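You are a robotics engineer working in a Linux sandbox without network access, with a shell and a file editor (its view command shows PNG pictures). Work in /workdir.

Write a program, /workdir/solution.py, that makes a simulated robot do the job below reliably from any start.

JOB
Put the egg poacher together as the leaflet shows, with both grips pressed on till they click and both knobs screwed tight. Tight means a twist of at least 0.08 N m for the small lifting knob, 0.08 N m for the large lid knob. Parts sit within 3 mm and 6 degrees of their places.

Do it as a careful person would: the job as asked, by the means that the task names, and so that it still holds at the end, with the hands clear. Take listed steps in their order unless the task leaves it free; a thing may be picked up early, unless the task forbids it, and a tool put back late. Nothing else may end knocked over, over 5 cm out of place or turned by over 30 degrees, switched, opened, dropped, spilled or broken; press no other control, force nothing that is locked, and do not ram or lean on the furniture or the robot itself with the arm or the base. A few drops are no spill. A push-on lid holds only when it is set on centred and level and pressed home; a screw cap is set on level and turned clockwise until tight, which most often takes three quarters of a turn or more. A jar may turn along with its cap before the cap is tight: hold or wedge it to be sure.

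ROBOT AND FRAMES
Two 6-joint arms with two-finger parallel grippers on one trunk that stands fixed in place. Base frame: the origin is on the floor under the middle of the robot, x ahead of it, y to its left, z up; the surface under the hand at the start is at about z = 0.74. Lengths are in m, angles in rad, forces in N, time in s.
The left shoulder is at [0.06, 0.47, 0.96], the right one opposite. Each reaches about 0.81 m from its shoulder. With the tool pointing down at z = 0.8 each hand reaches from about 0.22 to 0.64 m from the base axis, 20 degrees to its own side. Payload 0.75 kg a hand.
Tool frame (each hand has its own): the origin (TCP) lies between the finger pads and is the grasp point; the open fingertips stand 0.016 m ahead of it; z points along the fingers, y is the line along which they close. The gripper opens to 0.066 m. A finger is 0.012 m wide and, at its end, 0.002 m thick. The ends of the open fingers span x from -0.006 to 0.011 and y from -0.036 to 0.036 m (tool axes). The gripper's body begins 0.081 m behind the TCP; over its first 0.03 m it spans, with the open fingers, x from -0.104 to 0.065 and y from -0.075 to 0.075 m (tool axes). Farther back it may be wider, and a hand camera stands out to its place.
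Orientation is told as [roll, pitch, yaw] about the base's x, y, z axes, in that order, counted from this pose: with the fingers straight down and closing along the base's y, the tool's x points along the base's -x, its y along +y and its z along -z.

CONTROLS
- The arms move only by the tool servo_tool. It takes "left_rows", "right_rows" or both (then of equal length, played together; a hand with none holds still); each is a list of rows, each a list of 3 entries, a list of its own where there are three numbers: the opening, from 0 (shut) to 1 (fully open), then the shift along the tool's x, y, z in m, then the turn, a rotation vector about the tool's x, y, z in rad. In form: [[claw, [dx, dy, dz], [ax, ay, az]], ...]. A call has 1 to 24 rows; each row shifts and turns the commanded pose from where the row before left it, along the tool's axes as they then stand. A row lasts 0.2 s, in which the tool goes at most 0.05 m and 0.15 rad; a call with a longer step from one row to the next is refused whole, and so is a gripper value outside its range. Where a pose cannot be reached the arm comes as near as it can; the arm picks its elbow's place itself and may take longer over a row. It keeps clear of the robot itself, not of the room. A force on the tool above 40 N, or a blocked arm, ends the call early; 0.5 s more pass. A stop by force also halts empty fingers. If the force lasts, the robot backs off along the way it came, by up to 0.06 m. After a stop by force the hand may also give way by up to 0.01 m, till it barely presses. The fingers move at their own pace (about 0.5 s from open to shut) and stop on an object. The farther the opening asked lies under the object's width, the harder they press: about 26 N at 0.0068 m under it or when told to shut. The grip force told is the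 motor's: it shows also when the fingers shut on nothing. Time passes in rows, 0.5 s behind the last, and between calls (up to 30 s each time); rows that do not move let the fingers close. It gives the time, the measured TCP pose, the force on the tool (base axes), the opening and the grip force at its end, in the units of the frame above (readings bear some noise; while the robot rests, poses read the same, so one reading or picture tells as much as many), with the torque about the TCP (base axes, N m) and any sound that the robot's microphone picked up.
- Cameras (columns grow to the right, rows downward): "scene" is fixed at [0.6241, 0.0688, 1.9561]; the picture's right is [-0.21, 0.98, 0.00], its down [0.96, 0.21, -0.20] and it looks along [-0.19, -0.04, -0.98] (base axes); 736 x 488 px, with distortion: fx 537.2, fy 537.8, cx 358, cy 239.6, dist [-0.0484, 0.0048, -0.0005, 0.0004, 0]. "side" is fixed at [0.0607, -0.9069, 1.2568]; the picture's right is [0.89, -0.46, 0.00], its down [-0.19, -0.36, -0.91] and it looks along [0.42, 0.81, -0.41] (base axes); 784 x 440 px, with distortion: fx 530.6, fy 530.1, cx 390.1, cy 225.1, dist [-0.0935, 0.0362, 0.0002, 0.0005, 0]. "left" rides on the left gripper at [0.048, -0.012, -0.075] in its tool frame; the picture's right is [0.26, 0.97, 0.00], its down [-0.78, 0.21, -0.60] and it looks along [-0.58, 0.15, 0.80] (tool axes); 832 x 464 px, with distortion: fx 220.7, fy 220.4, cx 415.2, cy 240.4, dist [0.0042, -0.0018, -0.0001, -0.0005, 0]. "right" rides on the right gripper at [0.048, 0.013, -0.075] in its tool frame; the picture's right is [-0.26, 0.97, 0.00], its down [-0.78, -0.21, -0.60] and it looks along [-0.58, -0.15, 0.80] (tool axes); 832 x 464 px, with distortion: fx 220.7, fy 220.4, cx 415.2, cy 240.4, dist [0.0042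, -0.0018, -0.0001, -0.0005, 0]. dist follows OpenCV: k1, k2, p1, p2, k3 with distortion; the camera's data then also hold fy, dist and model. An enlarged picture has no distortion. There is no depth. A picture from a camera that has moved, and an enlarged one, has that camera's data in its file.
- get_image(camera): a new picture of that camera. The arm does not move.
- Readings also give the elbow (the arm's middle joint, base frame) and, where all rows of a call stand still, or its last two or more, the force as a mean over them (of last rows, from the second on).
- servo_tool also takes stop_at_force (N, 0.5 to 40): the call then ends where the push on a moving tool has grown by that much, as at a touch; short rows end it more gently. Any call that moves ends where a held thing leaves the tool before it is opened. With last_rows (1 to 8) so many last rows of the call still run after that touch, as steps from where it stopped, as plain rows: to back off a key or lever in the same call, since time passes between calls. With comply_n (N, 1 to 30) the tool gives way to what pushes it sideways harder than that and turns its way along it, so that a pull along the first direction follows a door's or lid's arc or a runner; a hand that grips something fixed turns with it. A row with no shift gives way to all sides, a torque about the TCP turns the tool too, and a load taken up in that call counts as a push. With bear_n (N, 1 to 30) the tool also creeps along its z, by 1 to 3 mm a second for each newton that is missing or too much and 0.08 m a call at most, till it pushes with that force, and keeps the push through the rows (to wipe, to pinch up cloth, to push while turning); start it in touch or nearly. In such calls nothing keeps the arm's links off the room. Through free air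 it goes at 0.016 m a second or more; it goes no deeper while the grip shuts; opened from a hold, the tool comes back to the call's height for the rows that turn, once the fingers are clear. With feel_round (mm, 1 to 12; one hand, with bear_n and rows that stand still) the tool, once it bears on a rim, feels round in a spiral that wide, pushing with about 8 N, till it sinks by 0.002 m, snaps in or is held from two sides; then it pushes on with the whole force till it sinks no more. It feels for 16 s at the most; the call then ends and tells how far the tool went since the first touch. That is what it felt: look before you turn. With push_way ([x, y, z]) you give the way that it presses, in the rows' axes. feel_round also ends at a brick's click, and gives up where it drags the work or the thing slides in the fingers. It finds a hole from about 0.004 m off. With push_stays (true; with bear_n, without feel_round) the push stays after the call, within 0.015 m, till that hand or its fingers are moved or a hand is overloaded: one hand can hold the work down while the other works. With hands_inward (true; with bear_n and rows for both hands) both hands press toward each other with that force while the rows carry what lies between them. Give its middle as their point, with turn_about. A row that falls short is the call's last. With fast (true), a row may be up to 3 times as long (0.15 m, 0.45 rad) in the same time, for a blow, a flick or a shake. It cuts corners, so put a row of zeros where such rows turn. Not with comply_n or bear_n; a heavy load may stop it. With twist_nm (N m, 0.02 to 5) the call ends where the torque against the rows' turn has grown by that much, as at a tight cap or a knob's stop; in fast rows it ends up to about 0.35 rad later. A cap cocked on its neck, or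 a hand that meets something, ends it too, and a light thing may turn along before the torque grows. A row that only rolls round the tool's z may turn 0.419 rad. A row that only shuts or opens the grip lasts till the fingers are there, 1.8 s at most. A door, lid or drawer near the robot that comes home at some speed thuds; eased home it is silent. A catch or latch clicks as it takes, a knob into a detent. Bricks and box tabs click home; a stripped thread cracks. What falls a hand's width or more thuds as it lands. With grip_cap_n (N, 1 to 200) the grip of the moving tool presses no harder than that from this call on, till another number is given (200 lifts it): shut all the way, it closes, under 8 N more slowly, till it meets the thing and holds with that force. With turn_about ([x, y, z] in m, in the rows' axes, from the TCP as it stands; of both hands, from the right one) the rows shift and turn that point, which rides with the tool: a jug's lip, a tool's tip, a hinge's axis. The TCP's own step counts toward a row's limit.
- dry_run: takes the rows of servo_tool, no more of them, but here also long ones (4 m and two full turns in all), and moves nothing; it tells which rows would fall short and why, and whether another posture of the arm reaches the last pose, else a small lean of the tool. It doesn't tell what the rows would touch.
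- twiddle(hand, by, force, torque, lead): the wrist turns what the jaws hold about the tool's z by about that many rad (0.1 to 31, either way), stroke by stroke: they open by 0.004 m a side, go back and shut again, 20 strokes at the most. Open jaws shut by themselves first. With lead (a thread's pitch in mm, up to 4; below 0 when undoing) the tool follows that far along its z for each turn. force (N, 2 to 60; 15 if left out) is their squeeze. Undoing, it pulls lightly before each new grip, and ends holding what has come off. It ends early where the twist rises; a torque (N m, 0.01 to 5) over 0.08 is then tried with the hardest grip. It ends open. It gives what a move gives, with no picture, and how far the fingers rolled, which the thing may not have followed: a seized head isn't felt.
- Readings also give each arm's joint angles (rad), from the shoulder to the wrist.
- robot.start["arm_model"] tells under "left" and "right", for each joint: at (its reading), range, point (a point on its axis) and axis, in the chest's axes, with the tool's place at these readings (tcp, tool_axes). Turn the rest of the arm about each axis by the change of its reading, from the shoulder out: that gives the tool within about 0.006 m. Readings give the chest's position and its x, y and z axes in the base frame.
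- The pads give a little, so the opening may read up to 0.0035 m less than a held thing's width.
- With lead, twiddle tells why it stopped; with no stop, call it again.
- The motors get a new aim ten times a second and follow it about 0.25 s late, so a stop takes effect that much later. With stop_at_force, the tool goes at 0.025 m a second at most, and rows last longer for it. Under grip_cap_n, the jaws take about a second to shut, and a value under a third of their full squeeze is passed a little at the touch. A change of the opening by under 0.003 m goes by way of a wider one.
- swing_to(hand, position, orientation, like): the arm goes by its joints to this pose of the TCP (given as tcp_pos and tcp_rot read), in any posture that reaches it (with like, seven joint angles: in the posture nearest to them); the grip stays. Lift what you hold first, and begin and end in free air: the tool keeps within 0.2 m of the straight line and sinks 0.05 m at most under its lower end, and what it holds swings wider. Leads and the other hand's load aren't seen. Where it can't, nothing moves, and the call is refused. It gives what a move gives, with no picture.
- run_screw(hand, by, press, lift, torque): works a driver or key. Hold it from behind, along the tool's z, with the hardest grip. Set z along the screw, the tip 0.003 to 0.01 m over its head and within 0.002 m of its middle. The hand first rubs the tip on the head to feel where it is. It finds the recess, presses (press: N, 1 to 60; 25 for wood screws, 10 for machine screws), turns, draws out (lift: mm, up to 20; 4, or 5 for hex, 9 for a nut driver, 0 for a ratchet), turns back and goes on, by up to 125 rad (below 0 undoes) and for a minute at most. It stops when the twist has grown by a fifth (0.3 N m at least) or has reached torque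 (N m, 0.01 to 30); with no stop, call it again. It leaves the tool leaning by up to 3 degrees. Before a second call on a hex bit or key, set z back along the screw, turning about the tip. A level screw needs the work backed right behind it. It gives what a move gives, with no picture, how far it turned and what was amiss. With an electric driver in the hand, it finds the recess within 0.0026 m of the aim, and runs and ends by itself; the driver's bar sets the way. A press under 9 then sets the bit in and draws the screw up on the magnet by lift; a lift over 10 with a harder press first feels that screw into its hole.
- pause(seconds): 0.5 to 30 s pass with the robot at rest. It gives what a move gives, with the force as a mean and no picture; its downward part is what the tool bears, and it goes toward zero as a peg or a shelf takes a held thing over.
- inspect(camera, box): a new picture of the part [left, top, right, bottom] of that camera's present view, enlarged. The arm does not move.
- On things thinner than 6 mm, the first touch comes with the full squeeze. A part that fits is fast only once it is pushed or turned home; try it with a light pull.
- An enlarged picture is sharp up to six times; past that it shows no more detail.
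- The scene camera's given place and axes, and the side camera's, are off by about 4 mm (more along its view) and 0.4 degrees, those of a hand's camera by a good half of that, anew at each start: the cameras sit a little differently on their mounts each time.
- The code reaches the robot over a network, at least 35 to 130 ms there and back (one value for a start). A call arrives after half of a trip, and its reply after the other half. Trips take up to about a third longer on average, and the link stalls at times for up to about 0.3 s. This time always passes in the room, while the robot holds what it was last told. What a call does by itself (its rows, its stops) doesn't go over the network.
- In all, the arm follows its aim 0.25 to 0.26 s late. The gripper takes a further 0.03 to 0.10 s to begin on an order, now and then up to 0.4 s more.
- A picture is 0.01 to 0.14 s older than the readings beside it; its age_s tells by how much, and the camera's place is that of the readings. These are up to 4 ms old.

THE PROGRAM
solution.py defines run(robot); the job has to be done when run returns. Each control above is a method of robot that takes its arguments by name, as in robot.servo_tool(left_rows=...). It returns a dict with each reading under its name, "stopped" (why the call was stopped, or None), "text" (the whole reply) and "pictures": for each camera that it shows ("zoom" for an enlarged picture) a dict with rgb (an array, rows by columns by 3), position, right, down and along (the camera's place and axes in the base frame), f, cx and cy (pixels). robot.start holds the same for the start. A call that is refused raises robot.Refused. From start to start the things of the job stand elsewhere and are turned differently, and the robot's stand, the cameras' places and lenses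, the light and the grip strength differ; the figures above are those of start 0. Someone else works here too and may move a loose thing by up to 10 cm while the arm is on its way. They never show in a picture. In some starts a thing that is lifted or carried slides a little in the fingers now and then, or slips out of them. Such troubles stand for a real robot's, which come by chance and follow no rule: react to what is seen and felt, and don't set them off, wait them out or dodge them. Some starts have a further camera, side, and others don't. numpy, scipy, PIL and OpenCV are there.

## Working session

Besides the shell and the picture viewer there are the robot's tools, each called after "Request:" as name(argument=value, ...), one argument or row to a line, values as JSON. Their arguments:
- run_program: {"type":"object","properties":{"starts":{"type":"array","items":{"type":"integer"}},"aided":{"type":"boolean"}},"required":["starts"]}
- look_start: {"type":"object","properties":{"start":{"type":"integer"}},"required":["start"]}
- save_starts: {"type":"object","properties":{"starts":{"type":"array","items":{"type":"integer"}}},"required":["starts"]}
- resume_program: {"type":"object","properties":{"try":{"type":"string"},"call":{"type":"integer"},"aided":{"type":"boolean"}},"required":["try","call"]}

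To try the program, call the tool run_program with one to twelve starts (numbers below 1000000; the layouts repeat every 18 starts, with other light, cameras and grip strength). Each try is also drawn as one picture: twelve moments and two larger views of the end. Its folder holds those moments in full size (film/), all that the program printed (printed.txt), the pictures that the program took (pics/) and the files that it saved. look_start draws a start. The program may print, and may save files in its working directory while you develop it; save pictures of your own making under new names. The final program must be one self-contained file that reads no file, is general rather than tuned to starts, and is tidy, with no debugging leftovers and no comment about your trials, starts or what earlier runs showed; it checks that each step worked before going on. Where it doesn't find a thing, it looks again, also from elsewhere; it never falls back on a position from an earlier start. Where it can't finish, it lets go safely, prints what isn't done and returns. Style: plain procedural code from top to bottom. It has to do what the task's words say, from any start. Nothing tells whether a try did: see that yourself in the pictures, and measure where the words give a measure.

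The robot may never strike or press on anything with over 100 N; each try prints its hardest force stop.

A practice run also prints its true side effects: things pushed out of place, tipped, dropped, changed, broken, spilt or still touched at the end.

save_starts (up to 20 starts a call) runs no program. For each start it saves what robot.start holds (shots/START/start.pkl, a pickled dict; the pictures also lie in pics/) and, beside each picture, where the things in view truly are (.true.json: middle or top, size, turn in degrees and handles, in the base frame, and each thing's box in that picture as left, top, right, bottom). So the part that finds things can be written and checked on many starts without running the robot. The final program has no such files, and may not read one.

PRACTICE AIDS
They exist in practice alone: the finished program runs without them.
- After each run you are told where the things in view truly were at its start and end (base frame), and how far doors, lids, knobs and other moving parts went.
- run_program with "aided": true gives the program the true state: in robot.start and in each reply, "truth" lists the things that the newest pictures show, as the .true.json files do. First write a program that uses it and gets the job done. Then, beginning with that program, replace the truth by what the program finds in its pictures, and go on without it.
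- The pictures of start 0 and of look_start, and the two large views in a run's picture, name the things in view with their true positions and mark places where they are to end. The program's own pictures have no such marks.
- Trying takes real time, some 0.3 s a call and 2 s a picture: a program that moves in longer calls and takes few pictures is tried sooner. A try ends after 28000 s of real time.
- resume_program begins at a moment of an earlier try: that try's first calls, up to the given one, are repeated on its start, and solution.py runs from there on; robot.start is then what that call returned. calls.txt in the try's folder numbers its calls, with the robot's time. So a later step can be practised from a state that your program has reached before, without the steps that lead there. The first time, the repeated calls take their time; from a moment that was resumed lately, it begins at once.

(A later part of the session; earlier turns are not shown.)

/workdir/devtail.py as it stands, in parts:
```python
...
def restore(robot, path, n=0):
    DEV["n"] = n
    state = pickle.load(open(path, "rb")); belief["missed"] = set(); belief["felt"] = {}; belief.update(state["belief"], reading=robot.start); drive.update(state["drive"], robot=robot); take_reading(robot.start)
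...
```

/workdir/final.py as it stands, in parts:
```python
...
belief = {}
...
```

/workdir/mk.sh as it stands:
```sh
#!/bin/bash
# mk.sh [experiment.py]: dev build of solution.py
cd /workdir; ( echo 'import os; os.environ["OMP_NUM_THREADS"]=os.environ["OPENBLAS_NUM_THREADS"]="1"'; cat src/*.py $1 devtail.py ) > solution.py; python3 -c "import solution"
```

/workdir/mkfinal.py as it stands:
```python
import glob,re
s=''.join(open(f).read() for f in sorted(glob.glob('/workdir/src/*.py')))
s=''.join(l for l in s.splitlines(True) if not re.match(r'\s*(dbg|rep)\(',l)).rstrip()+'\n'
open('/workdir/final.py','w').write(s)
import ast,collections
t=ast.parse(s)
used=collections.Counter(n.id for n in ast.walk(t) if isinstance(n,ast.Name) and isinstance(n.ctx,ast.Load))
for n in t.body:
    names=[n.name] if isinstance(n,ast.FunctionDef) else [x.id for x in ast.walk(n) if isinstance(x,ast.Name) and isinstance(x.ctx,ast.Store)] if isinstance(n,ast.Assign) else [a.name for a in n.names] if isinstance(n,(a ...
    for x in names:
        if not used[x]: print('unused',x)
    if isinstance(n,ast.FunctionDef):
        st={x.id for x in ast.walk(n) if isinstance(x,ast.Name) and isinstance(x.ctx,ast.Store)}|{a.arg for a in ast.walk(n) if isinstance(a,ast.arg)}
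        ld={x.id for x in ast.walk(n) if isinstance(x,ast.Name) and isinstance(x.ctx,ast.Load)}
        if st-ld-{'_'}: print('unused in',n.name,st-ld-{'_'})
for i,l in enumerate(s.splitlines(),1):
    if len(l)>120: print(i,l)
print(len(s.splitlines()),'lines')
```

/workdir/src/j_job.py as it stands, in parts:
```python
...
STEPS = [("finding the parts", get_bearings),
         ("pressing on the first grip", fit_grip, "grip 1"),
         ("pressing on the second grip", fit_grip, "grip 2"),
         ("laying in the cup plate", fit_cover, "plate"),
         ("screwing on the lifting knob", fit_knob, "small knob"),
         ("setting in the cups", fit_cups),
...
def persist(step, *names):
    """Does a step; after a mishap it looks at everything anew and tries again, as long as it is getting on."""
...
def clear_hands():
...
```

```bash
cd /workdir && cat src/j_job.py
```

```text
# ---------------------------------------------------------------- the job

# For each kind of part: what it sits on, how far out and how high (mm), in which directions and turned by how much.
SEATS = {"grip": ("pan", 150, 50.7, (0, 180), (0, 180)),
         "plate": ("pan", 0, 47.1, range(0, 360, 15), (0,)),
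         "small knob": ("plate", 0, 15.2, range(0, 360, 15), (0,)),
         "cup": ("plate", 76, -24.4, range(30, 360, 60), (0,)),
         "lid": ("pan", 0, 56.5, range(0, 360, 15), (0,)),
         "large knob": ("lid", 0, 60.8, range(0, 360, 15), (0,))}

# How far a part may end beside and above its seat (mm) and tilted (degrees); its turn is checked as it goes on.
ALLOWED_MISS = (3, 3, 6, 180)

# The cups are set this far inward in their holes, so that the lid clears their tabs.
CUP_INSET = 0.9 * MM
THREAD_LENGTH = 6 * MM
TIGHT_TWIST = 0.16
ATTEMPTS = 10


def free_seats(name):
    """The part's base, and the poses in its frame where the part may sit."""
    base, out, height, ways, spins = SEATS[KIND[name]]
    seats = [frame(axes=turn_z(way * DEG)) @ frame([out * MM, 0, height * MM], turn_z(spin * DEG))
             for way in ways for spin in spins]
    taken = [belief["value"][other] for other in known()
             if other != name and KIND[other] == KIND[name] and mounted(other)]
    return base, [seat for seat in seats if all(length(seat[:3, 3] - pose[:3, 3]) > 0.02 for pose in taken)]


def seat_poses(name):
    base, seats = free_seats(name)
    return [level(pose_of(base)) @ seat for seat in seats]


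def mounted(name):
    return belief["holder"][name] == SEATS[KIND[name]][0]


def seat_miss(name):
    """How far a part is beside and above its nearest seat, and how far it is tilted and turned from it."""
    miss = min((gap(seat, pose_of(name)) for seat in seat_poses(name)),
               key=lambda miss: length(miss[:3]) + 0.01 * length(miss[3:]))
    return np.array([length(miss[:2]), miss[2], length(miss[3:5]), abs(miss[5])])


def sits_within(name, limits):
    """Whether each number of a part's seat_miss is within its limit (mm, mm, degrees, degrees)."""
    return np.all(np.abs(seat_miss(name)) <= np.multiply(limits, [MM, MM, DEG, DEG]))


def fetch_pan():
    """Slides the pan nearer by its rim if it stands too far from one of the arms."""
    cost, hand, hold, shift = plan_slide()
    if cost > 2 * EASY:
        return
    dbg("SLIDE", hand, "cost %.1f" % cost, shift / MM, hold[:3, 3] / MM)
    park(OTHER[hand])
    travel(hand, backed(pose_of("pan") @ hold, 0.04), opening=0.025)
    expect(glance(hand, "pan"), "pan")
    settle(hand, pose_of("pan") @ hold, 2 * MM)
    before = pose_of(hand)
    go(hand, shifted(before, shift), 0.005, opening=0)
    belief["value"]["pan"] = shifted(pose_of("pan"), (place_of(hand) - before[:3, 3]) * [1, 1, 0])
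    doubt("pan", 3 * LOOSE)
    play(hand, [], opening=0.025)
    withdraw(hand)
    expect(glance(hand, "pan"), "pan")


def set_on(name, limits=None, biases=0):
    """Takes a part to a seat, by way of the board if need be, and checks that it sits within the limits."""
    fetch_pan()
    cost, hand, hold, index = plan_move(name, seat_poses(name), biases)
    if cost > 2 * EASY:
        put_on_board(name, seat_poses(name))
        stand_upright(name)
        cost, hand, hold, index = plan_move(name, seat_poses(name), biases)
    if cost > USABLE:
        raise Mishap(f"no hand can bring the {name} to its place")
    dbg("PLAN", name, hand, "cost %.1f pitch %.0f" % (cost, np.arctan2(-hold[2, 0], -hold[2, 2]) / DEG))
    base, seats = free_seats(name)
    deliver(hand, name, hold, base, seats[index] @ frame([-CUP_INSET * (name in CUPS), 0, 0]))
    fit = fit_of(name, *glance(hand, base), unseen=1)
    dbg("MISS", name, seat_miss(name) / UN[1:5], drive["heard"])
    if limits and (fit < MISFIT or not sits_within(name, limits)):
        hand_over(name, None, HANDLED)
        if fit < 0.6:
            forget(name)
        raise Mishap(f"the {name} does not sit in its place")


def get_bearings():
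    """Finds the parts, and learns from a few views how each arm is bent."""
    survey("board", *LARGE)
    for hand in HANDS:
        for place, yaw in (((0.32, 0.22, 1.06), 0), ((0.4, 0.3, 0.93), 0.6), ((0.42, 0.2, 0.92), -2.0)):
            travel(hand, tool_pose(np.array(place) * [1, SIDE[hand], 1], yaw * SIDE[hand]), opening=FULL_OPENING)
            glance(hand)
        park(hand)


def find_slot(name):
    """Settles in which face a grip has its slot, from a look at both sides and the width that the fingers felt."""
    faces = []
    for side in (-1, 1):
        cost, hand, pose = plan_view(name, UP + 0.7 * side * np.cross(pose_of(name)[:3, 1], UP))
        dbg("VIEW", name, hand, "cost %.1f" % cost, pose[:3, 3])
        if cost < EASY:
            park(OTHER[hand])
            travel(hand, pose, opening=FULL_OPENING)
            examine(hand, name)
            faces += slot_faces(close_up(hand, name, pose_of(name)), name)
    dbg("FACES", [(f.round(1).tolist(), round(float(c), 2)) for f, c in faces])
    pose, felt = pose_of(name), belief["felt"].get(name, 0) / MM

    def likelihood(roll):
        slot = -(pose[:3, :3] @ turn([0, roll, 0]))[:, 2]
        seen = sum(2.5 * clear - 0.4 for out, clear in faces if out @ slot > 0.7)
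        fits_width = abs(felt - (25 if abs(slot[2]) > 0.7 else 21)) < 2
        return seen + fits_width - 0.1 * slot[2] + 0.25 * np.cos(2 * roll)

    pose = turned_about_middle("grip", pose, max(np.radians([0, 90, 180, 270]), key=likelihood) * pose[:3, 1])
    if abs(pose[:3, 2] @ pose_of(name)[:3, 2]) < 0.5:
        doubt(name, NUDGED)
    belief["value"][name] = pose @ frame(axes=turn_z(np.pi * (pose[2, 0] < -0.7)))


def stand_upright(name):
    """Finds a part if it is missing, and rights it if it has fallen over."""
    if name not in known():
        survey(name)
    for _ in range(6):
        if name in GRIPS and belief["holder"][name] is None:
            find_slot(name)
        if not posture(name):
            return
        put_on_board(name)
    raise Mishap(f"the {name} does not stay upright")


def fit_grip(name):
    """Presses a grip on, unless it is seen to sit fast on the pan already."""
    if not mounted(name):
        stand_upright(name)
        if sits_within(name, (3, 3, 6, 6)):
            hand_over(name, "pan", np.zeros(6))
        else:
            set_on(name)


def fit_cover(name):
    """Lays the plate or the lid into the pan."""
    if not mounted(name):
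        stand_upright(name)
        set_on(name, (4, 2.5, 2.2, 180))


def sweep(name, plan, start, end, centre, shift=0):
    """The track on which the hand of a plan swings round a knob from one yaw to another, shifting as it goes."""
    hand, pitch, _, _ = plan
    return [joints_for(hand, frame(centre + share * shift) @ hold_pose(name, start + share * (end - start), pitch))
            for share in np.linspace(0, 1, int(abs(end - start) / 0.135) + 3)[1:]]


def stroke(name, plan, shift, push, **options):
    """Grips a mounted knob, turns it clockwise and brings the open hand back; tells whether the twist stopped it."""
    hand, pitch, first, last = plan
    centre = place_of(name)
    settle(hand, frame(centre) @ hold_pose(name, first, pitch), 2.5 * MM)
    before = pose_of(hand)
    reply = follow(hand, sweep(name, plan, first, last, centre, shift), push, opening=0, **options)
    turned, gripped = -gap(before, pose_of(hand))[5], holds(hand, name)
    centre[:2] = (pose_of(hand) @ inverse(hold_pose(name, 0, pitch)))[:2, 3]
    follow(hand, sweep(name, plan, first - turned, first, centre), opening=width_of(name) + 14 * MM)
    dbg("stroke %.0f of %.0f" % (turned / DEG, (first - last) / DEG), reply[hand + "_force"], reply[hand + "_ft_torque"], reply[hand + "_grip_width"])
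    return gripped and bool(reply["stopped"])


def reach_knob(name):
    """Brings the open hand that turns this knob best around it, and returns the plan for its strokes."""
    plan = hand, pitch, first, _ = plan_strokes(name)
    dbg("STROKES", hand, np.array(plan[1:]) / DEG)
    park(OTHER[hand])
    travel(hand, frame(place_of(name) + 0.03 * UP) @ hold_pose(name, first, pitch), place_of(name)[2] + 0.08,
           opening=width_of(name) + 14 * MM)
    expect(glance(hand, "pan"), "pan")
    settle(hand, frame(place_of(name) + 0.018 * UP) @ hold_pose(name, first, pitch), 4 * MM)
    return plan


def rescue_knob(name):
    """Takes the plate out again if the knob has fallen through it, and the knob out of the pan."""
    def under_plate():
        floor = relief(standing(name), 1)[cells(middle_of(name))]
        return in_pan(name) and not belief["holder"][name] and floor < place_of("plate")[2]

    if mounted("plate") and (name not in known() or under_plate()):
        if name in known():
            forget(name)
        put_on_board("plate", seat_poses("plate"))
    stand_upright(name)
    if in_pan(name) and not belief["holder"][name] and not mounted("plate"):
        put_on_board(name, seat_poses("plate"))
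        stand_upright(name)
    fit_cover("plate")


def fit_knob(name):
    base, _, height, _, _ = SEATS[name]
    if not mounted(name):
        if base == "plate":
            rescue_knob(name)
        stand_upright(name)
        set_on(name, (3, 8.5, 8, 180))
        believe(name, frame((height * MM + np.clip(seat_miss(name)[1], 0, THREAD_LENGTH)) * UP),
                [0.1 * MM, 0.1 * MM, MM, 0.1 * DEG, 0.1 * DEG, 0], base)
    plan = reach_knob(name)
    hand, anchor, stops = plan[0], place_of("pan"), 0
    for _ in range(40):
        home = seat_miss(name)[1] < 0.8 * MM
        shift = np.clip((anchor - place_of(name)) * [1, 1, 0], -2.5 * MM, 2.5 * MM)
        stops += stroke(name, plan, shift, 2 + 2 * home, **{"twist_nm": TIGHT_TWIST} if home else {})
        jostled(base)
        doubt(name, [0, 0, 0.4 * MM, 0, 0, 0])
        doubt(base, [0, 0, 0, 0, 0, 15 * DEG * home])
        views = glance(hand, base)
        expect(views, "pan")
        if fit_of(name, *views, unseen=1) < 0.3:
            forget(name)
            raise Mishap(f"the {name} came off its stud")
        dbg("gap %.2f" % (seat_miss(name)[1] / MM), "base", seat_miss(base) / UN[1:5], "pan", (place_of("pan") - anchor) / MM)
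        if stops == 2:
            return withdraw(hand)
    raise Mishap(f"the {name} does not get tight")


def swing_cover(knob, plan, angle):
    """Lifts the plate or the lid a little by its knob, turns it clockwise and sets it down in the pan's middle."""
    name, (hand, pitch, first, last), deeper = SEATS[knob][0], plan, 2 * MM * UP
    start = (first + last + angle) / 2
    seat = frame(SEATS[name][2] * MM * UP, turn_z(heading(belief["value"][name]) - angle))

    def tool(height):
        return shifted(level(pose_of("pan")) @ seat, height * MM * UP) @ inverse(belief["value"][name])

    yaw = heading(pose_of(hand) @ inverse(hold_pose(knob, 0, pitch)))
    follow(hand, sweep(knob, plan, start + wrapped(yaw - start), start, place_of(knob)))
    settle(hand, frame(place_of(knob) - deeper) @ hold_pose(knob, start, pitch), 1.5 * MM)
    hand_over(name, hand, HANDLED)
    try:
        lifted = shifted(pose_of(hand), 7 * MM * UP)
        go(hand, shifted(lifted, 3 * MM * UP), 0.003, opening=0)
        settle(hand, lifted, 2 * MM)
        inward = (place_of("pan") - place_of(name)) * [1, 1, 0]
        follow(hand, sweep(knob, plan, start, start - angle, place_of(knob) - deeper, inward))
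        jostled("pan")
        doubt_turn(name, angle / 5)
        check_load(hand, name, "pan")
        rep("swung0", hand, name, level(pose_of("pan")) @ seat)
        settle(hand, tool(4), 1.1 * MM, place_of(name))
        rep("swung", hand, name, level(pose_of("pan")) @ seat)
        go(hand, tool(0), 0.001, place_of(name), push=3)
    finally:
        hand_over(name, "pan", HANDLED)
    play(hand, [], opening=width_of(knob) + 14 * MM)
    expect(glance(hand, name), name)


def turn_cover(knob, angle):
    """Turns the plate or the lid clockwise by its knob, and leaves it in the middle of the pan."""
    name = SEATS[knob][0]
    plan = hand, _, first, last = reach_knob(knob)
    for count in range(8):
        before = heading(belief["value"][name])
        swing_cover(knob, plan, np.clip(angle, 0, first - last + 6 * DEG))
        angle += wrapped(heading(belief["value"][name]) - before) * (name == "plate")
        dbg(name, "left %.1f" % (angle / DEG), seat_miss(name) / UN[1:5])
        if angle < 2.5 * DEG and seat_miss(name)[0] < (1.5 + count / 5) * MM:
            break
    withdraw(hand)
    glance(hand, name)


def plate_skew(overshoot=3.5 * DEG):
    """How far the plate has to turn clockwise for its holes to stand to the grips as in the leaflet.

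    It is never turned back, since that could undo its knob.
    """
    return (heading(belief["value"]["plate"]) + overshoot) % (60 * DEG) - overshoot


def cup_stray():
    """How far the worst cup is off its place in the pan, with its own play and the plate's taken together."""
    places = carry(inverse(pose_of("pan")), [place_of(name) for name in CUPS])
    return length(places[:, None, :2] - np.array(HOLES) * MM).min(1).max()


def askew_cups(strict):
    limits = (2.6, 2, 3, 3.5) if strict else (2.9, 2.7, 5, 5.3)
    return [name for name in CUPS if not (mounted(name) and sits_within(name, limits))]


def out_of_reach(name):
    """Whether the plate has to turn for a hand to take this cup off it, or for that hand to reach a free hole."""
    cost, hand, _, _ = plan_rest(name)
    holds = [choice for choice in hold_choices(name) if hand in (choice[0], None)]
    return mounted(name) and cost > 2 * EASY or hold_costs(name, holds, seat_poses(name), 4 * MM).min() > EASY


def fit_cups():
    """Fills the holes that the hands reach, and turns the plate on for the others, until all sits true."""
    for count in range(24):
        skew, loose = plate_skew(), [name for hand in HANDS for name in held_by(hand)] or askew_cups(count < 14)
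        if (skew > 2.5 * DEG or seat_miss("plate")[0] > 2.2 * MM) and not any(map(held_by, HANDS)):
            turn_cover("small knob", skew)
            continue
        if not loose:
            dbg("STRAY %.1f" % (cup_stray() / MM))
            if cup_stray() < 2.7 * MM or count >= 12:
                return
            turn_cover("small knob", plate_skew(0.6 * DEG))
            continue
        for name in loose:
            stand_upright(name)
            if in_pan(name) and not belief["holder"][name]:
                hand_over(name, "plate", LOOSE)
        loose = [name for name in loose if mounted(name) and seat_miss(name)[1] > 4 * MM] or loose
        # The far holes come first, since the near ones stay within reach when the plate turns.
        biases = {name: [-10 * seat[0, 3] for seat in seat_poses(name)] for name in loose}
        plans = {name: plan_move(name, seat_poses(name), biases[name]) for name in loose}
        name = min(loose, key=lambda name: plans[name][0] + 1.5 * (plans[name][1] == "right"))
        dbg("CUPS", "; ".join("%s %.1f %s" % (n, p[0], p[1]) for n, p in plans.items()), "|", "; ".join("%s" % np.round(seat_miss(n) / UN[1:5], 1) for n in CUPS if mounted(n)))
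        stuck = count == 0 and name in belief["lost"]
        if plans[name][0] > 2 * EASY and belief["holder"][name] not in HANDS and (stuck or out_of_reach(name)):
            turn_cover("small knob", skew + 60 * DEG)
        else:
            set_on(name, (4, 3, 5, 20), biases[name])
    raise Mishap("the cups do not sit true")


def review_cups():
    """Measures each cup's place and turn anew from above, and forgets a cup that is not there."""
    for hand in HANDS:
        park(hand)
    for name in known(CUPS):
        shot = close_up("scene", name, pose_of(name))
        doubt(name, LOOSE)
        doubt_turn(name, 4 * DEG)
        try_turned(shot, name)
        if fit_of(name, observe(shot, nearby(place_of(name))), unseen=1) < POOR_FIT:
            forget(name)
    dbg("REVIEW", *[np.round(seat_miss(n) / UN[1:5], 1) for n in known(CUPS)])


def look_through_lid():
    """Looks at the whole poacher from above, finds the cups' places afresh through the glass, and returns the view."""
    for hand in HANDS:
        park(hand)
    for name in CUPS:
        base, seats = free_seats(name)
        believe(name, min(seats, key=lambda seat: length(gap(seat, belief["value"][name])[:3])), LOOSE, base)
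    return observe(close_up("scene", "pan", pose_of("pan")), known(THINGS[1:]))


def fit_lid():
    """Sees that the cups sit true, with the lid put aside if it has gone on badly, and puts the lid on."""
    stand_upright("lid")
    if not mounted("lid") and (in_pan("lid") or belief["holder"]["lid"] and askew_cups(False)):
        put_on_board("lid", seat_poses("lid"))
    if not belief["holder"]["lid"]:
        review_cups()
        fit_cups()
    fit_cover("lid")
    view = look_through_lid()
    dbg("UNDER", *["%.2f %.1f" % (fit_of(n, view), seat_miss(n)[0] / MM) for n in CUPS])
    for name in CUPS if "lid" not in belief["lost"] else []:
        if fit_of(name, view, unseen=1) < POOR_FIT or not sits_within(name, ALLOWED_MISS):
            forget("lid")
            raise Mishap(f"the {name} has shifted under the lid")


def check_all():
    """Centres the lid if need be, and looks from above whether all parts sit in their places."""
    if seat_miss("lid")[0] > 2.5 * MM:
        turn_cover("large knob", 0)
    expect([look_through_lid()], "pan", *GRIPS, *CUPS, "lid", "large knob")
    for name in THINGS[2:]:
        if not sits_within(name, ALLOWED_MISS):
            raise Mishap(f"the {name} is out of its place")


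STEPS = [("finding the parts", get_bearings),
         ("pressing on the first grip", fit_grip, "grip 1"),
         ("pressing on the second grip", fit_grip, "grip 2"),
         ("laying in the cup plate", fit_cover, "plate"),
         ("screwing on the lifting knob", fit_knob, "small knob"),
         ("setting in the cups", fit_cups),
         ("putting on the lid", fit_lid),
         ("screwing on the lid knob", fit_knob, "large knob"),
         ("the last check", check_all)]


def persist(step, *names):
    """Does a step; after a mishap it looks at everything anew and tries again, as long as it is getting on."""
    failures = collections.Counter()
    while True:
        try:
            if failures:
                recover()
            return step(*names)
        except Mishap as mishap:
            dbg("MISHAP", mishap)
            failures[len(riders("pan"))] += 4 if "blocked" in str(mishap) else 1
            if max(failures.values()) >= ATTEMPTS:
                raise
            print(f"Trying again: {mishap}.")


def clear_hands():
    for hand in HANDS:
        try:
            for name in held_by(hand):
                put_on_board(name)
            if drive[hand]["opening"] == 0:
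                play(hand, [], opening=grip_width(hand) + 0.01)
            park(hand)
        except Exception as trouble:
            print(f"The {hand} hand is not clear: {trouble}.")


def run(robot):
    start_belief(robot.start)
    start_drive(robot)
    for index, (_, step, *names) in enumerate(STEPS):
        try:
            persist(step, *names)
        except Exception as trouble:
            dbg(traceback.format_exc())
            print(f"Stopped: {trouble}. Not done: {', '.join(entry[0] for entry in STEPS[index:])}.")
            break
    else:
        print("The poacher is put together.")
    clear_hands()
```

```bash
cd /workdir && cat devtail.py | head -120; du -sh runs; du -sh runs/03[0-9]* | sort -k2 | awk '{split($2,a,"_"); print a[1], $1}' | uniq -w 8
```

```text
# ---- development wrapper
import pickle, time, traceback, os, copy
np.set_printoptions(precision=2, suppress=True, linewidth=200)
UN = np.repeat([MM, DEG], 3)
DEV = {"n": 0, "truth": []}
TK={'poaching pan':'pan','cup plate':'plate','poaching cup':'cup','poacher lid':'lid','pan grip':'grip','small lifting knob':'small knob','large lid knob':'large knob','long beech board':'board'}
def dbg(*a):
    with open("dbg.txt", "a") as f: print("[%d %.0fs]" % (DEV["n"], belief["reading"]["time_s"] if belief else 0), *a, file=f)
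def _pack(r):
    r = dict(r)
    if r.get("pictures"): r["pictures"] = {k: dict(p, rgb=cv2.imencode(".png", p["rgb"])[1]) for k, p in r["pictures"].items()}
    return r
class Proxy:
    def __init__(s, robot):
        s.robot, s.start, s.Refused = robot, robot.start, robot.Refused
        s.f = open("rec.pkl", "wb"); pickle.dump(("start", {}, _pack(robot.start)), s.f)
    def __getattr__(s, name):
        def call(**kw):
            DEV["n"] += 1
            r = getattr(s.robot, name)(**kw)
            pickle.dump((name, kw, _pack(r)), s.f); s.f.flush()
            extra = [x for x in r["text"].split("\n") if not x.startswith(("left_", "right_", "chest", "time", "taken", "left joints allow", "right joints allow", "stops so far", "stopped")) and "of its own" not in x]
            if extra or r["stopped"]: dbg("  >>", name, r["stopped"], extra)
            if r.get("pictures") and "truth" in r: DEV["truth"] = r["truth"]
            return r
        return call
def truth_init(truth):
    for t in truth:
        n = [n for n in THINGS if KIND[n] == TK[t['name']] and n not in belief["value"]][0]
        R = turn_z((t['yaw']+90*('board' in t['name']))*DEG) @ turn([0, np.pi/2*(t['tilt'] == 90), 0]); loose = 0 < t['tilt'] < 80
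        T = frame(np.array(t['centre']) - R @ UP*t['size'][2]/2, R)
        if t['tilt'] == 0: T[2, 3] = t['foot_top_z'][0]
        believe(n, T, [1*MM+loose*4*MM]*2+[(3 if loose else 0.3)*MM]+[(5 if loose else 0.1)*DEG]*2+[1*DEG])
def rep(tag,h,n,goal): dbg(tag,'d',np.round(gap(goal,pose_of(n))/UN,1),'F',belief['reading'][h+'_force'],belief['reading'][h+'_ft_torque'],'w',grip_width(h))
def zoomat(cam,p,size):
    robot=drive['robot']
    if cam not in DEV: DEV[cam]=robot.get_image(camera=cam)['pictures'][cam]
    pic=DEV[cam]; sh=make_shot('scene',pic); q=carry(inverse(camera_pose(pic)),p); c=project(sh,q); r=size/q[2]*sh['focal'][0]*np.array([1.5,1])
    robot.inspect(camera=cam,box=[int(x) for x in np.r_[np.maximum(c-r,0),np.minimum(c+r,sh['size'])]])
def calibrate(robot):
    start_belief(robot.start); start_drive(robot); truth_init(robot.start['truth'])
    for h in HANDS: observe(make_shot(h,robot.start['pictures'][h]),THINGS[1:]+[h])
    for h in HANDS: park(h)
    for h in HANDS:
        for p,y in(([0.4,0.3,0.92],0.6),([0.42,0.2,0.9],-2.0)):
            travel(h,tool_pose(np.array(p)*[1,SIDE[h],1],y*SIDE[h]),0.9); glance(h)
        park(h)
def checkpoint(name):
    state = dict(belief={k: v for k, v in belief.items() if k != "reading"}, drive={k: v for k, v in drive.items() if k != "robot"})
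    pickle.dump(state, open("ck_%s.pkl" % name, "wb")); dbg("CHECKPOINT", name, "call", DEV["n"])
def restore(robot, path, n=0):
    DEV["n"] = n
    state = pickle.load(open(path, "rb")); belief["missed"] = set(); belief["felt"] = {}; belief.update(state["belief"], reading=robot.start); drive.update(state["drive"], robot=robot); take_reading(robot.start)
def save_overlay(shot, lines, label):
    im = np.uint8(255*(shot['image'][:, :, ::-1]/255).clip(0, 1)**0.75).copy()
    for n, l in lines.items():
        for p, w in zip(l['pixels'], l['on edge']):
            cv2.circle(im, tuple(np.int32(p*16)), 10, (0, 255, 0) if w > 0.25 else (255, 0, 255), -1, cv2.LINE_AA, 4)
    os.makedirs("ov", exist_ok=True); cv2.imwrite("ov/%03d.jpg" % DEV["n"], im, [1, 92])
_observe = observe
def observe(shot, names):
    before = {n: pose_of(n) for n in names}; L = _observe(shot, names)
    dbg("  obs", shot["camera"][:5].strip() + "Z" * (not shot["dist"].any()), "; ".join("%s %.2f/%d" % (n, l["on edge"].mean(), 10*l["share"]) + (" d%s" % np.round(gap(before[n], pose_of(n))/UN, 1) if np.abs(gap(before[n], pose_of(n))/UN).max() > 0.8 else "") for n, l in L.items()))
    save_overlay(shot, L, "")
    return L
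_persist = persist
def persist(step, *names):
    dbg("STEP", step.__name__, *names); checkpoint("%s%s" % (step.__name__, "".join(names).replace(" ", "")))
    if step.__name__ in globals().get("STOP_AT", ()): raise Mishap("dev stop")
    return _persist(step, *names)
def resume_at(robot, run, ck, n):
    import glob
    restore(robot, glob.glob('/workdir/runs/%s/ck_%s.pkl' % (run, ck))[0], n)
    k = [i for i, e in enumerate(STEPS) if e[1].__name__ + "".join(e[2:]).replace(" ", "") == ck][0]
    try:
        for e in STEPS[k:]: persist(*e[1:])
    except Mishap as m: print(m)
    clear_hands()
_run = run
def run(robot):
    t = time.time(); c = time.process_time()
    try: _run(Proxy(robot))
    except Exception: dbg(traceback.format_exc()); print(traceback.format_exc()[-600:])
    try: dbg("FINAL", "; ".join("%s %s" % (n, np.round(seat_miss(n) / UN[1:5], 1)) for n in THINGS[2:] if mounted(n)), "skew %.1f" % (plate_skew() / DEG))
    except Exception: pass
    dbg("END real %.0f cpu %.0f" % (time.time()-t, time.process_time()-c))
def resume_any(robot, run, ck, n):
    """restores an earlier checkpoint, brings aims up to call n, and starts with a recovery"""
    import glob, re
    d = glob.glob('/workdir/runs/%s' % run)[0]
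    restore(robot, d + '/ck_%s.pkl' % ck, n)
    f = open(d + '/rec.pkl', 'rb'); first = int(re.search(r'CHECKPOINT %s call (\d+)' % ck, open(d + '/dbg.txt').read())[1])
    for i in range(n + 1):
        name, kw, r = pickle.load(f)
        for h in HANDS if i == 0 else ():
            tool, camera = read_pose(r, h), camera_pose(r["pictures"][h]); mount = frame(CAMERA_MOUNT * [1, SIDE[h], 1], tool[:3, :3].T @ camera[:3, :3])
            drive[h].update(mount=mount, bias=gap(tool @ mount, camera)[:3])
        for h in HANDS:
            for claw, s, t in kw.get(h + '_rows', []) if i > first else []:
                a = drive[h]['aim']; drive[h].update(aim=nudged(a, np.r_[a[:3, :3] @ s, a[:3, :3] @ t]), opening=claw * FULL_OPENING)
    recover()
    k = [i for i, e in enumerate(STEPS) if e[1].__name__ + "".join(e[2:]).replace(" ", "") == ck][0]
    try:
        for e in STEPS[k:k + 1]: persist(*e[1:])
    except Mishap as m: print(m)
    clear_hands()
59G	runs
runs/030 546M
runs/031 597M
runs/032 555M
runs/033 614M
runs/034 187M
runs/035 115M
runs/036 12M
runs/037 62M
runs/038 140M
runs/039 555M
```

```bash
cd /workdir && for d in runs/0[012]*_start* runs/03[013]_start*; do rm -rf $d/pics $d/ov $d/rec.pkl 2>/dev/null; done; df -h . | tail -1; grep -n '"lost"' src/*.py
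cat > e_tmp.py <<'EOF'
def run(robot):
    """the check under the lid is made to fail once"""
    global ALLOWED_MISS, look_through_lid
    restore(robot, '/workdir/runs/032_start79678/ck_fit_lid.pkl', 516)
    inner, seen = look_through_lid, []
    def look_through_lid():
        global ALLOWED_MISS
        ALLOWED_MISS = (3, 3, 6, 180) if seen else (0.1, 3, 6, 180)
        if not seen: belief["lost"].pop("lid", None) if isinstance(belief["lost"], dict) else belief["lost"].discard("lid")
        seen.append(1)
        return inner()
    for e in STEPS[6:]: persist(*e[1:])
    clear_hands()
EOF
./mk.sh e_tmp.py
```

```text
/dev/vda        252G   43G   39G  54% /
src/d_filter.py:72:    belief["lost"][name] = pose_of(name)
src/h_find.py:76:    if name in belief["lost"]:
src/h_find.py:77:        x, y, _ = belief["lost"][name][:3, 3]
src/h_find.py:185:        if best > (GOOD_FIT if name in belief["lost"] else 0.78):
src/i_hands.py:55:    if fit_of(name, *views) < (0.75 if name in CUPS and name not in belief["lost"] else POOR_FIT):
src/j_job.py:334:        stuck = count == 0 and name in belief["lost"]
src/j_job.py:377:    for name in CUPS if "lid" not in belief["lost"] else []:
```

Request:
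resume_program(
  try="032_start79678",
  call=516,
)

```text
start 79678: the program ran to its end; ended at 1051 s after 275 calls; force stops 0; side effects: none; picture: runs/042_start79678/film.png
truly, at the start (base frame, m): poaching pan middle [0.522, 0.021, 0.784], turned -92.0 degrees; cup plate middle [0.587, 0.421, 0.764], turned -50.0 degrees; poaching cup middle [0.36, 0.342, 0.776], turned 88.0 degrees; poaching cup middle [0.357, 0.242, 0.776], turned 88.0 degrees; poaching cup middle [0.329, 0.15, 0.776], turned 18.0 degrees; poaching cup middle [0.345, -0.088, 0.776], turned -92.0 degrees; poaching cup middle [0.341, -0.188, 0.776], turned -92.0 degrees; poaching cup middle [0.338, -0.288, 0.776], turned -92.0 degrees; poacher lid middle [0.511, -0.297, 0.787], turned -92.0 degrees; pan grip middle [0.376, 0.486, 0.761], turned 157.0 degrees; pan grip middle [0.338, -0.378, 0.763], turned -92.0 degrees; small lifting knob middle [0.323, 0.052, 0.765], turned -26.0 degrees; large lid knob middle [0.346, -0.009, 0.766], turned -92.0 degrees; long beech board middle [0.477, 0.023, 0.746], turned -92.0 degrees
truly, at the end (base frame, m): poaching pan middle [0.516, 0.025, 0.784], turned -92.0 degrees; cup plate middle [0.516, 0.025, 0.811], turned 147.0 degrees; poaching cup middle [0.482, 0.092, 0.799], turned 119.0 degrees; poaching cup middle [0.591, 0.022, 0.799], turned -4.0 degrees; poaching cup middle [0.555, 0.089, 0.799], turned 57.0 degrees; poaching cup middle [0.475, -0.037, 0.799], turned -123.0 degrees; poaching cup middle [0.441, 0.028, 0.799], turned 178.0 degrees; poaching cup middle [0.55, -0.042, 0.799], turned -63.0 degrees; poacher lid middle [0.515, 0.026, 0.844], turned 174.0 degrees; pan grip middle [0.522, 0.174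, 0.814], turned 88.0 degrees; pan grip middle [0.511, -0.125, 0.814], turned 88.0 degrees; small lifting knob middle [0.516, 0.025, 0.827], turned -133.0 degrees; large lid knob middle [0.515, 0.026, 0.884], turned -168.0 degrees; long beech board middle [0.477, 0.023, 0.746], turned -92.0 degrees
Trying again: the cup 1 has shifted under the lid.
```

```bash
cd /workdir && grep -E "STEP|MISHAP|UNDER|REVIEW|FINAL|PLAN|MISS|STRAY|>>" runs/042_start79678/dbg.txt | cut -c1-220 | head -50; python3 mkfinal.py && cp final.py solution.py && python3 -c "import solution" && grep -nE "dbg|rep\(|traceback|pickle|open\(" solution.py | head; rm -rf src_v13; cp -r src src_v13; cp final.py final_v13.py
```

```text
[516 683s] STEP fit_lid
[523 686s] REVIEW [1.  0.3 0.2 1.6] [0.9 0.3 0.2 0.4] [0.5 0.  0.1 1.8] [0.9 0.  0.3 1.4] [ 1.  -0.   0.1  0.6] [2.1 0.2 0.1 0.3]
[523 686s] STRAY 3.3
[543 712s] STRAY 2.6
[543 712s] PLAN lid right cost 0.7 pitch 35
[576 749s] MISS lid [0.11 0.36 0.07 1.36] 
[578 753s] UNDER 0.96 1.0 0.98 0.8 0.90 0.4 0.88 0.8 0.90 1.0 0.96 1.9
[578 753s] MISHAP the cup 1 has shifted under the lid
[624 802s] REVIEW [1.1 0.3 0.4 1.6] [0.8 0.4 0.4 0.3] [ 0.3 -0.2  0.4  4. ] [0.9 0.2 0.4 1.2] [ 0.9 -0.4  0.3  1. ] [1.7 0.4 0.4 0.3]
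[624 802s] PLAN cup 3 left cost 1.3 pitch 25
[653 833s] MISS cup 3 [ 2.23 -0.14  0.37  0.52] 
[653 833s] STRAY 2.8
[675 858s] STRAY 2.5
[675 858s] PLAN lid left cost 0.4 pitch 30
[704 888s] MISS lid [0.84 0.27 0.34 0.16] 
[706 892s] UNDER 0.98 1.1 0.96 0.8 0.92 2.2 0.88 0.9 0.91 1.0 0.97 1.8
[706 892s] STEP fit_knob large knob
[706 892s] PLAN large knob left cost 0.5 pitch 35
[736 923s] MISS large knob [0.29 3.14 0.39 1.94] 
[780 1033s]   >> servo_tool stopped in row 4 (left hand): the torque grew by the amount asked; the commanded pose is now the measured one []
[785 1040s]   >> servo_tool stopped in row 9 (left hand): the torque grew by the amount asked; the commanded pose is now the measured one []
[789 1048s] STEP check_all
[791 1051s] FINAL plate [0.4 0.1 0.1 0.4]; lid [1.3 0.2 0.2 2.6]; grip 1 [0.1 0.8 0.3 0.6]; grip 2 [0.2 0.3 0.2 0.3]; cup 1 [ 0.9 -0.   0.1  1.2]; cup 2 [0.7 0.1 0.1 0.3]; cup 3 [ 2.4 -0.2  0.1  0.6]; cup 4 [1.  0.  0.1 
unused numpy
unused run
2263 lines
```

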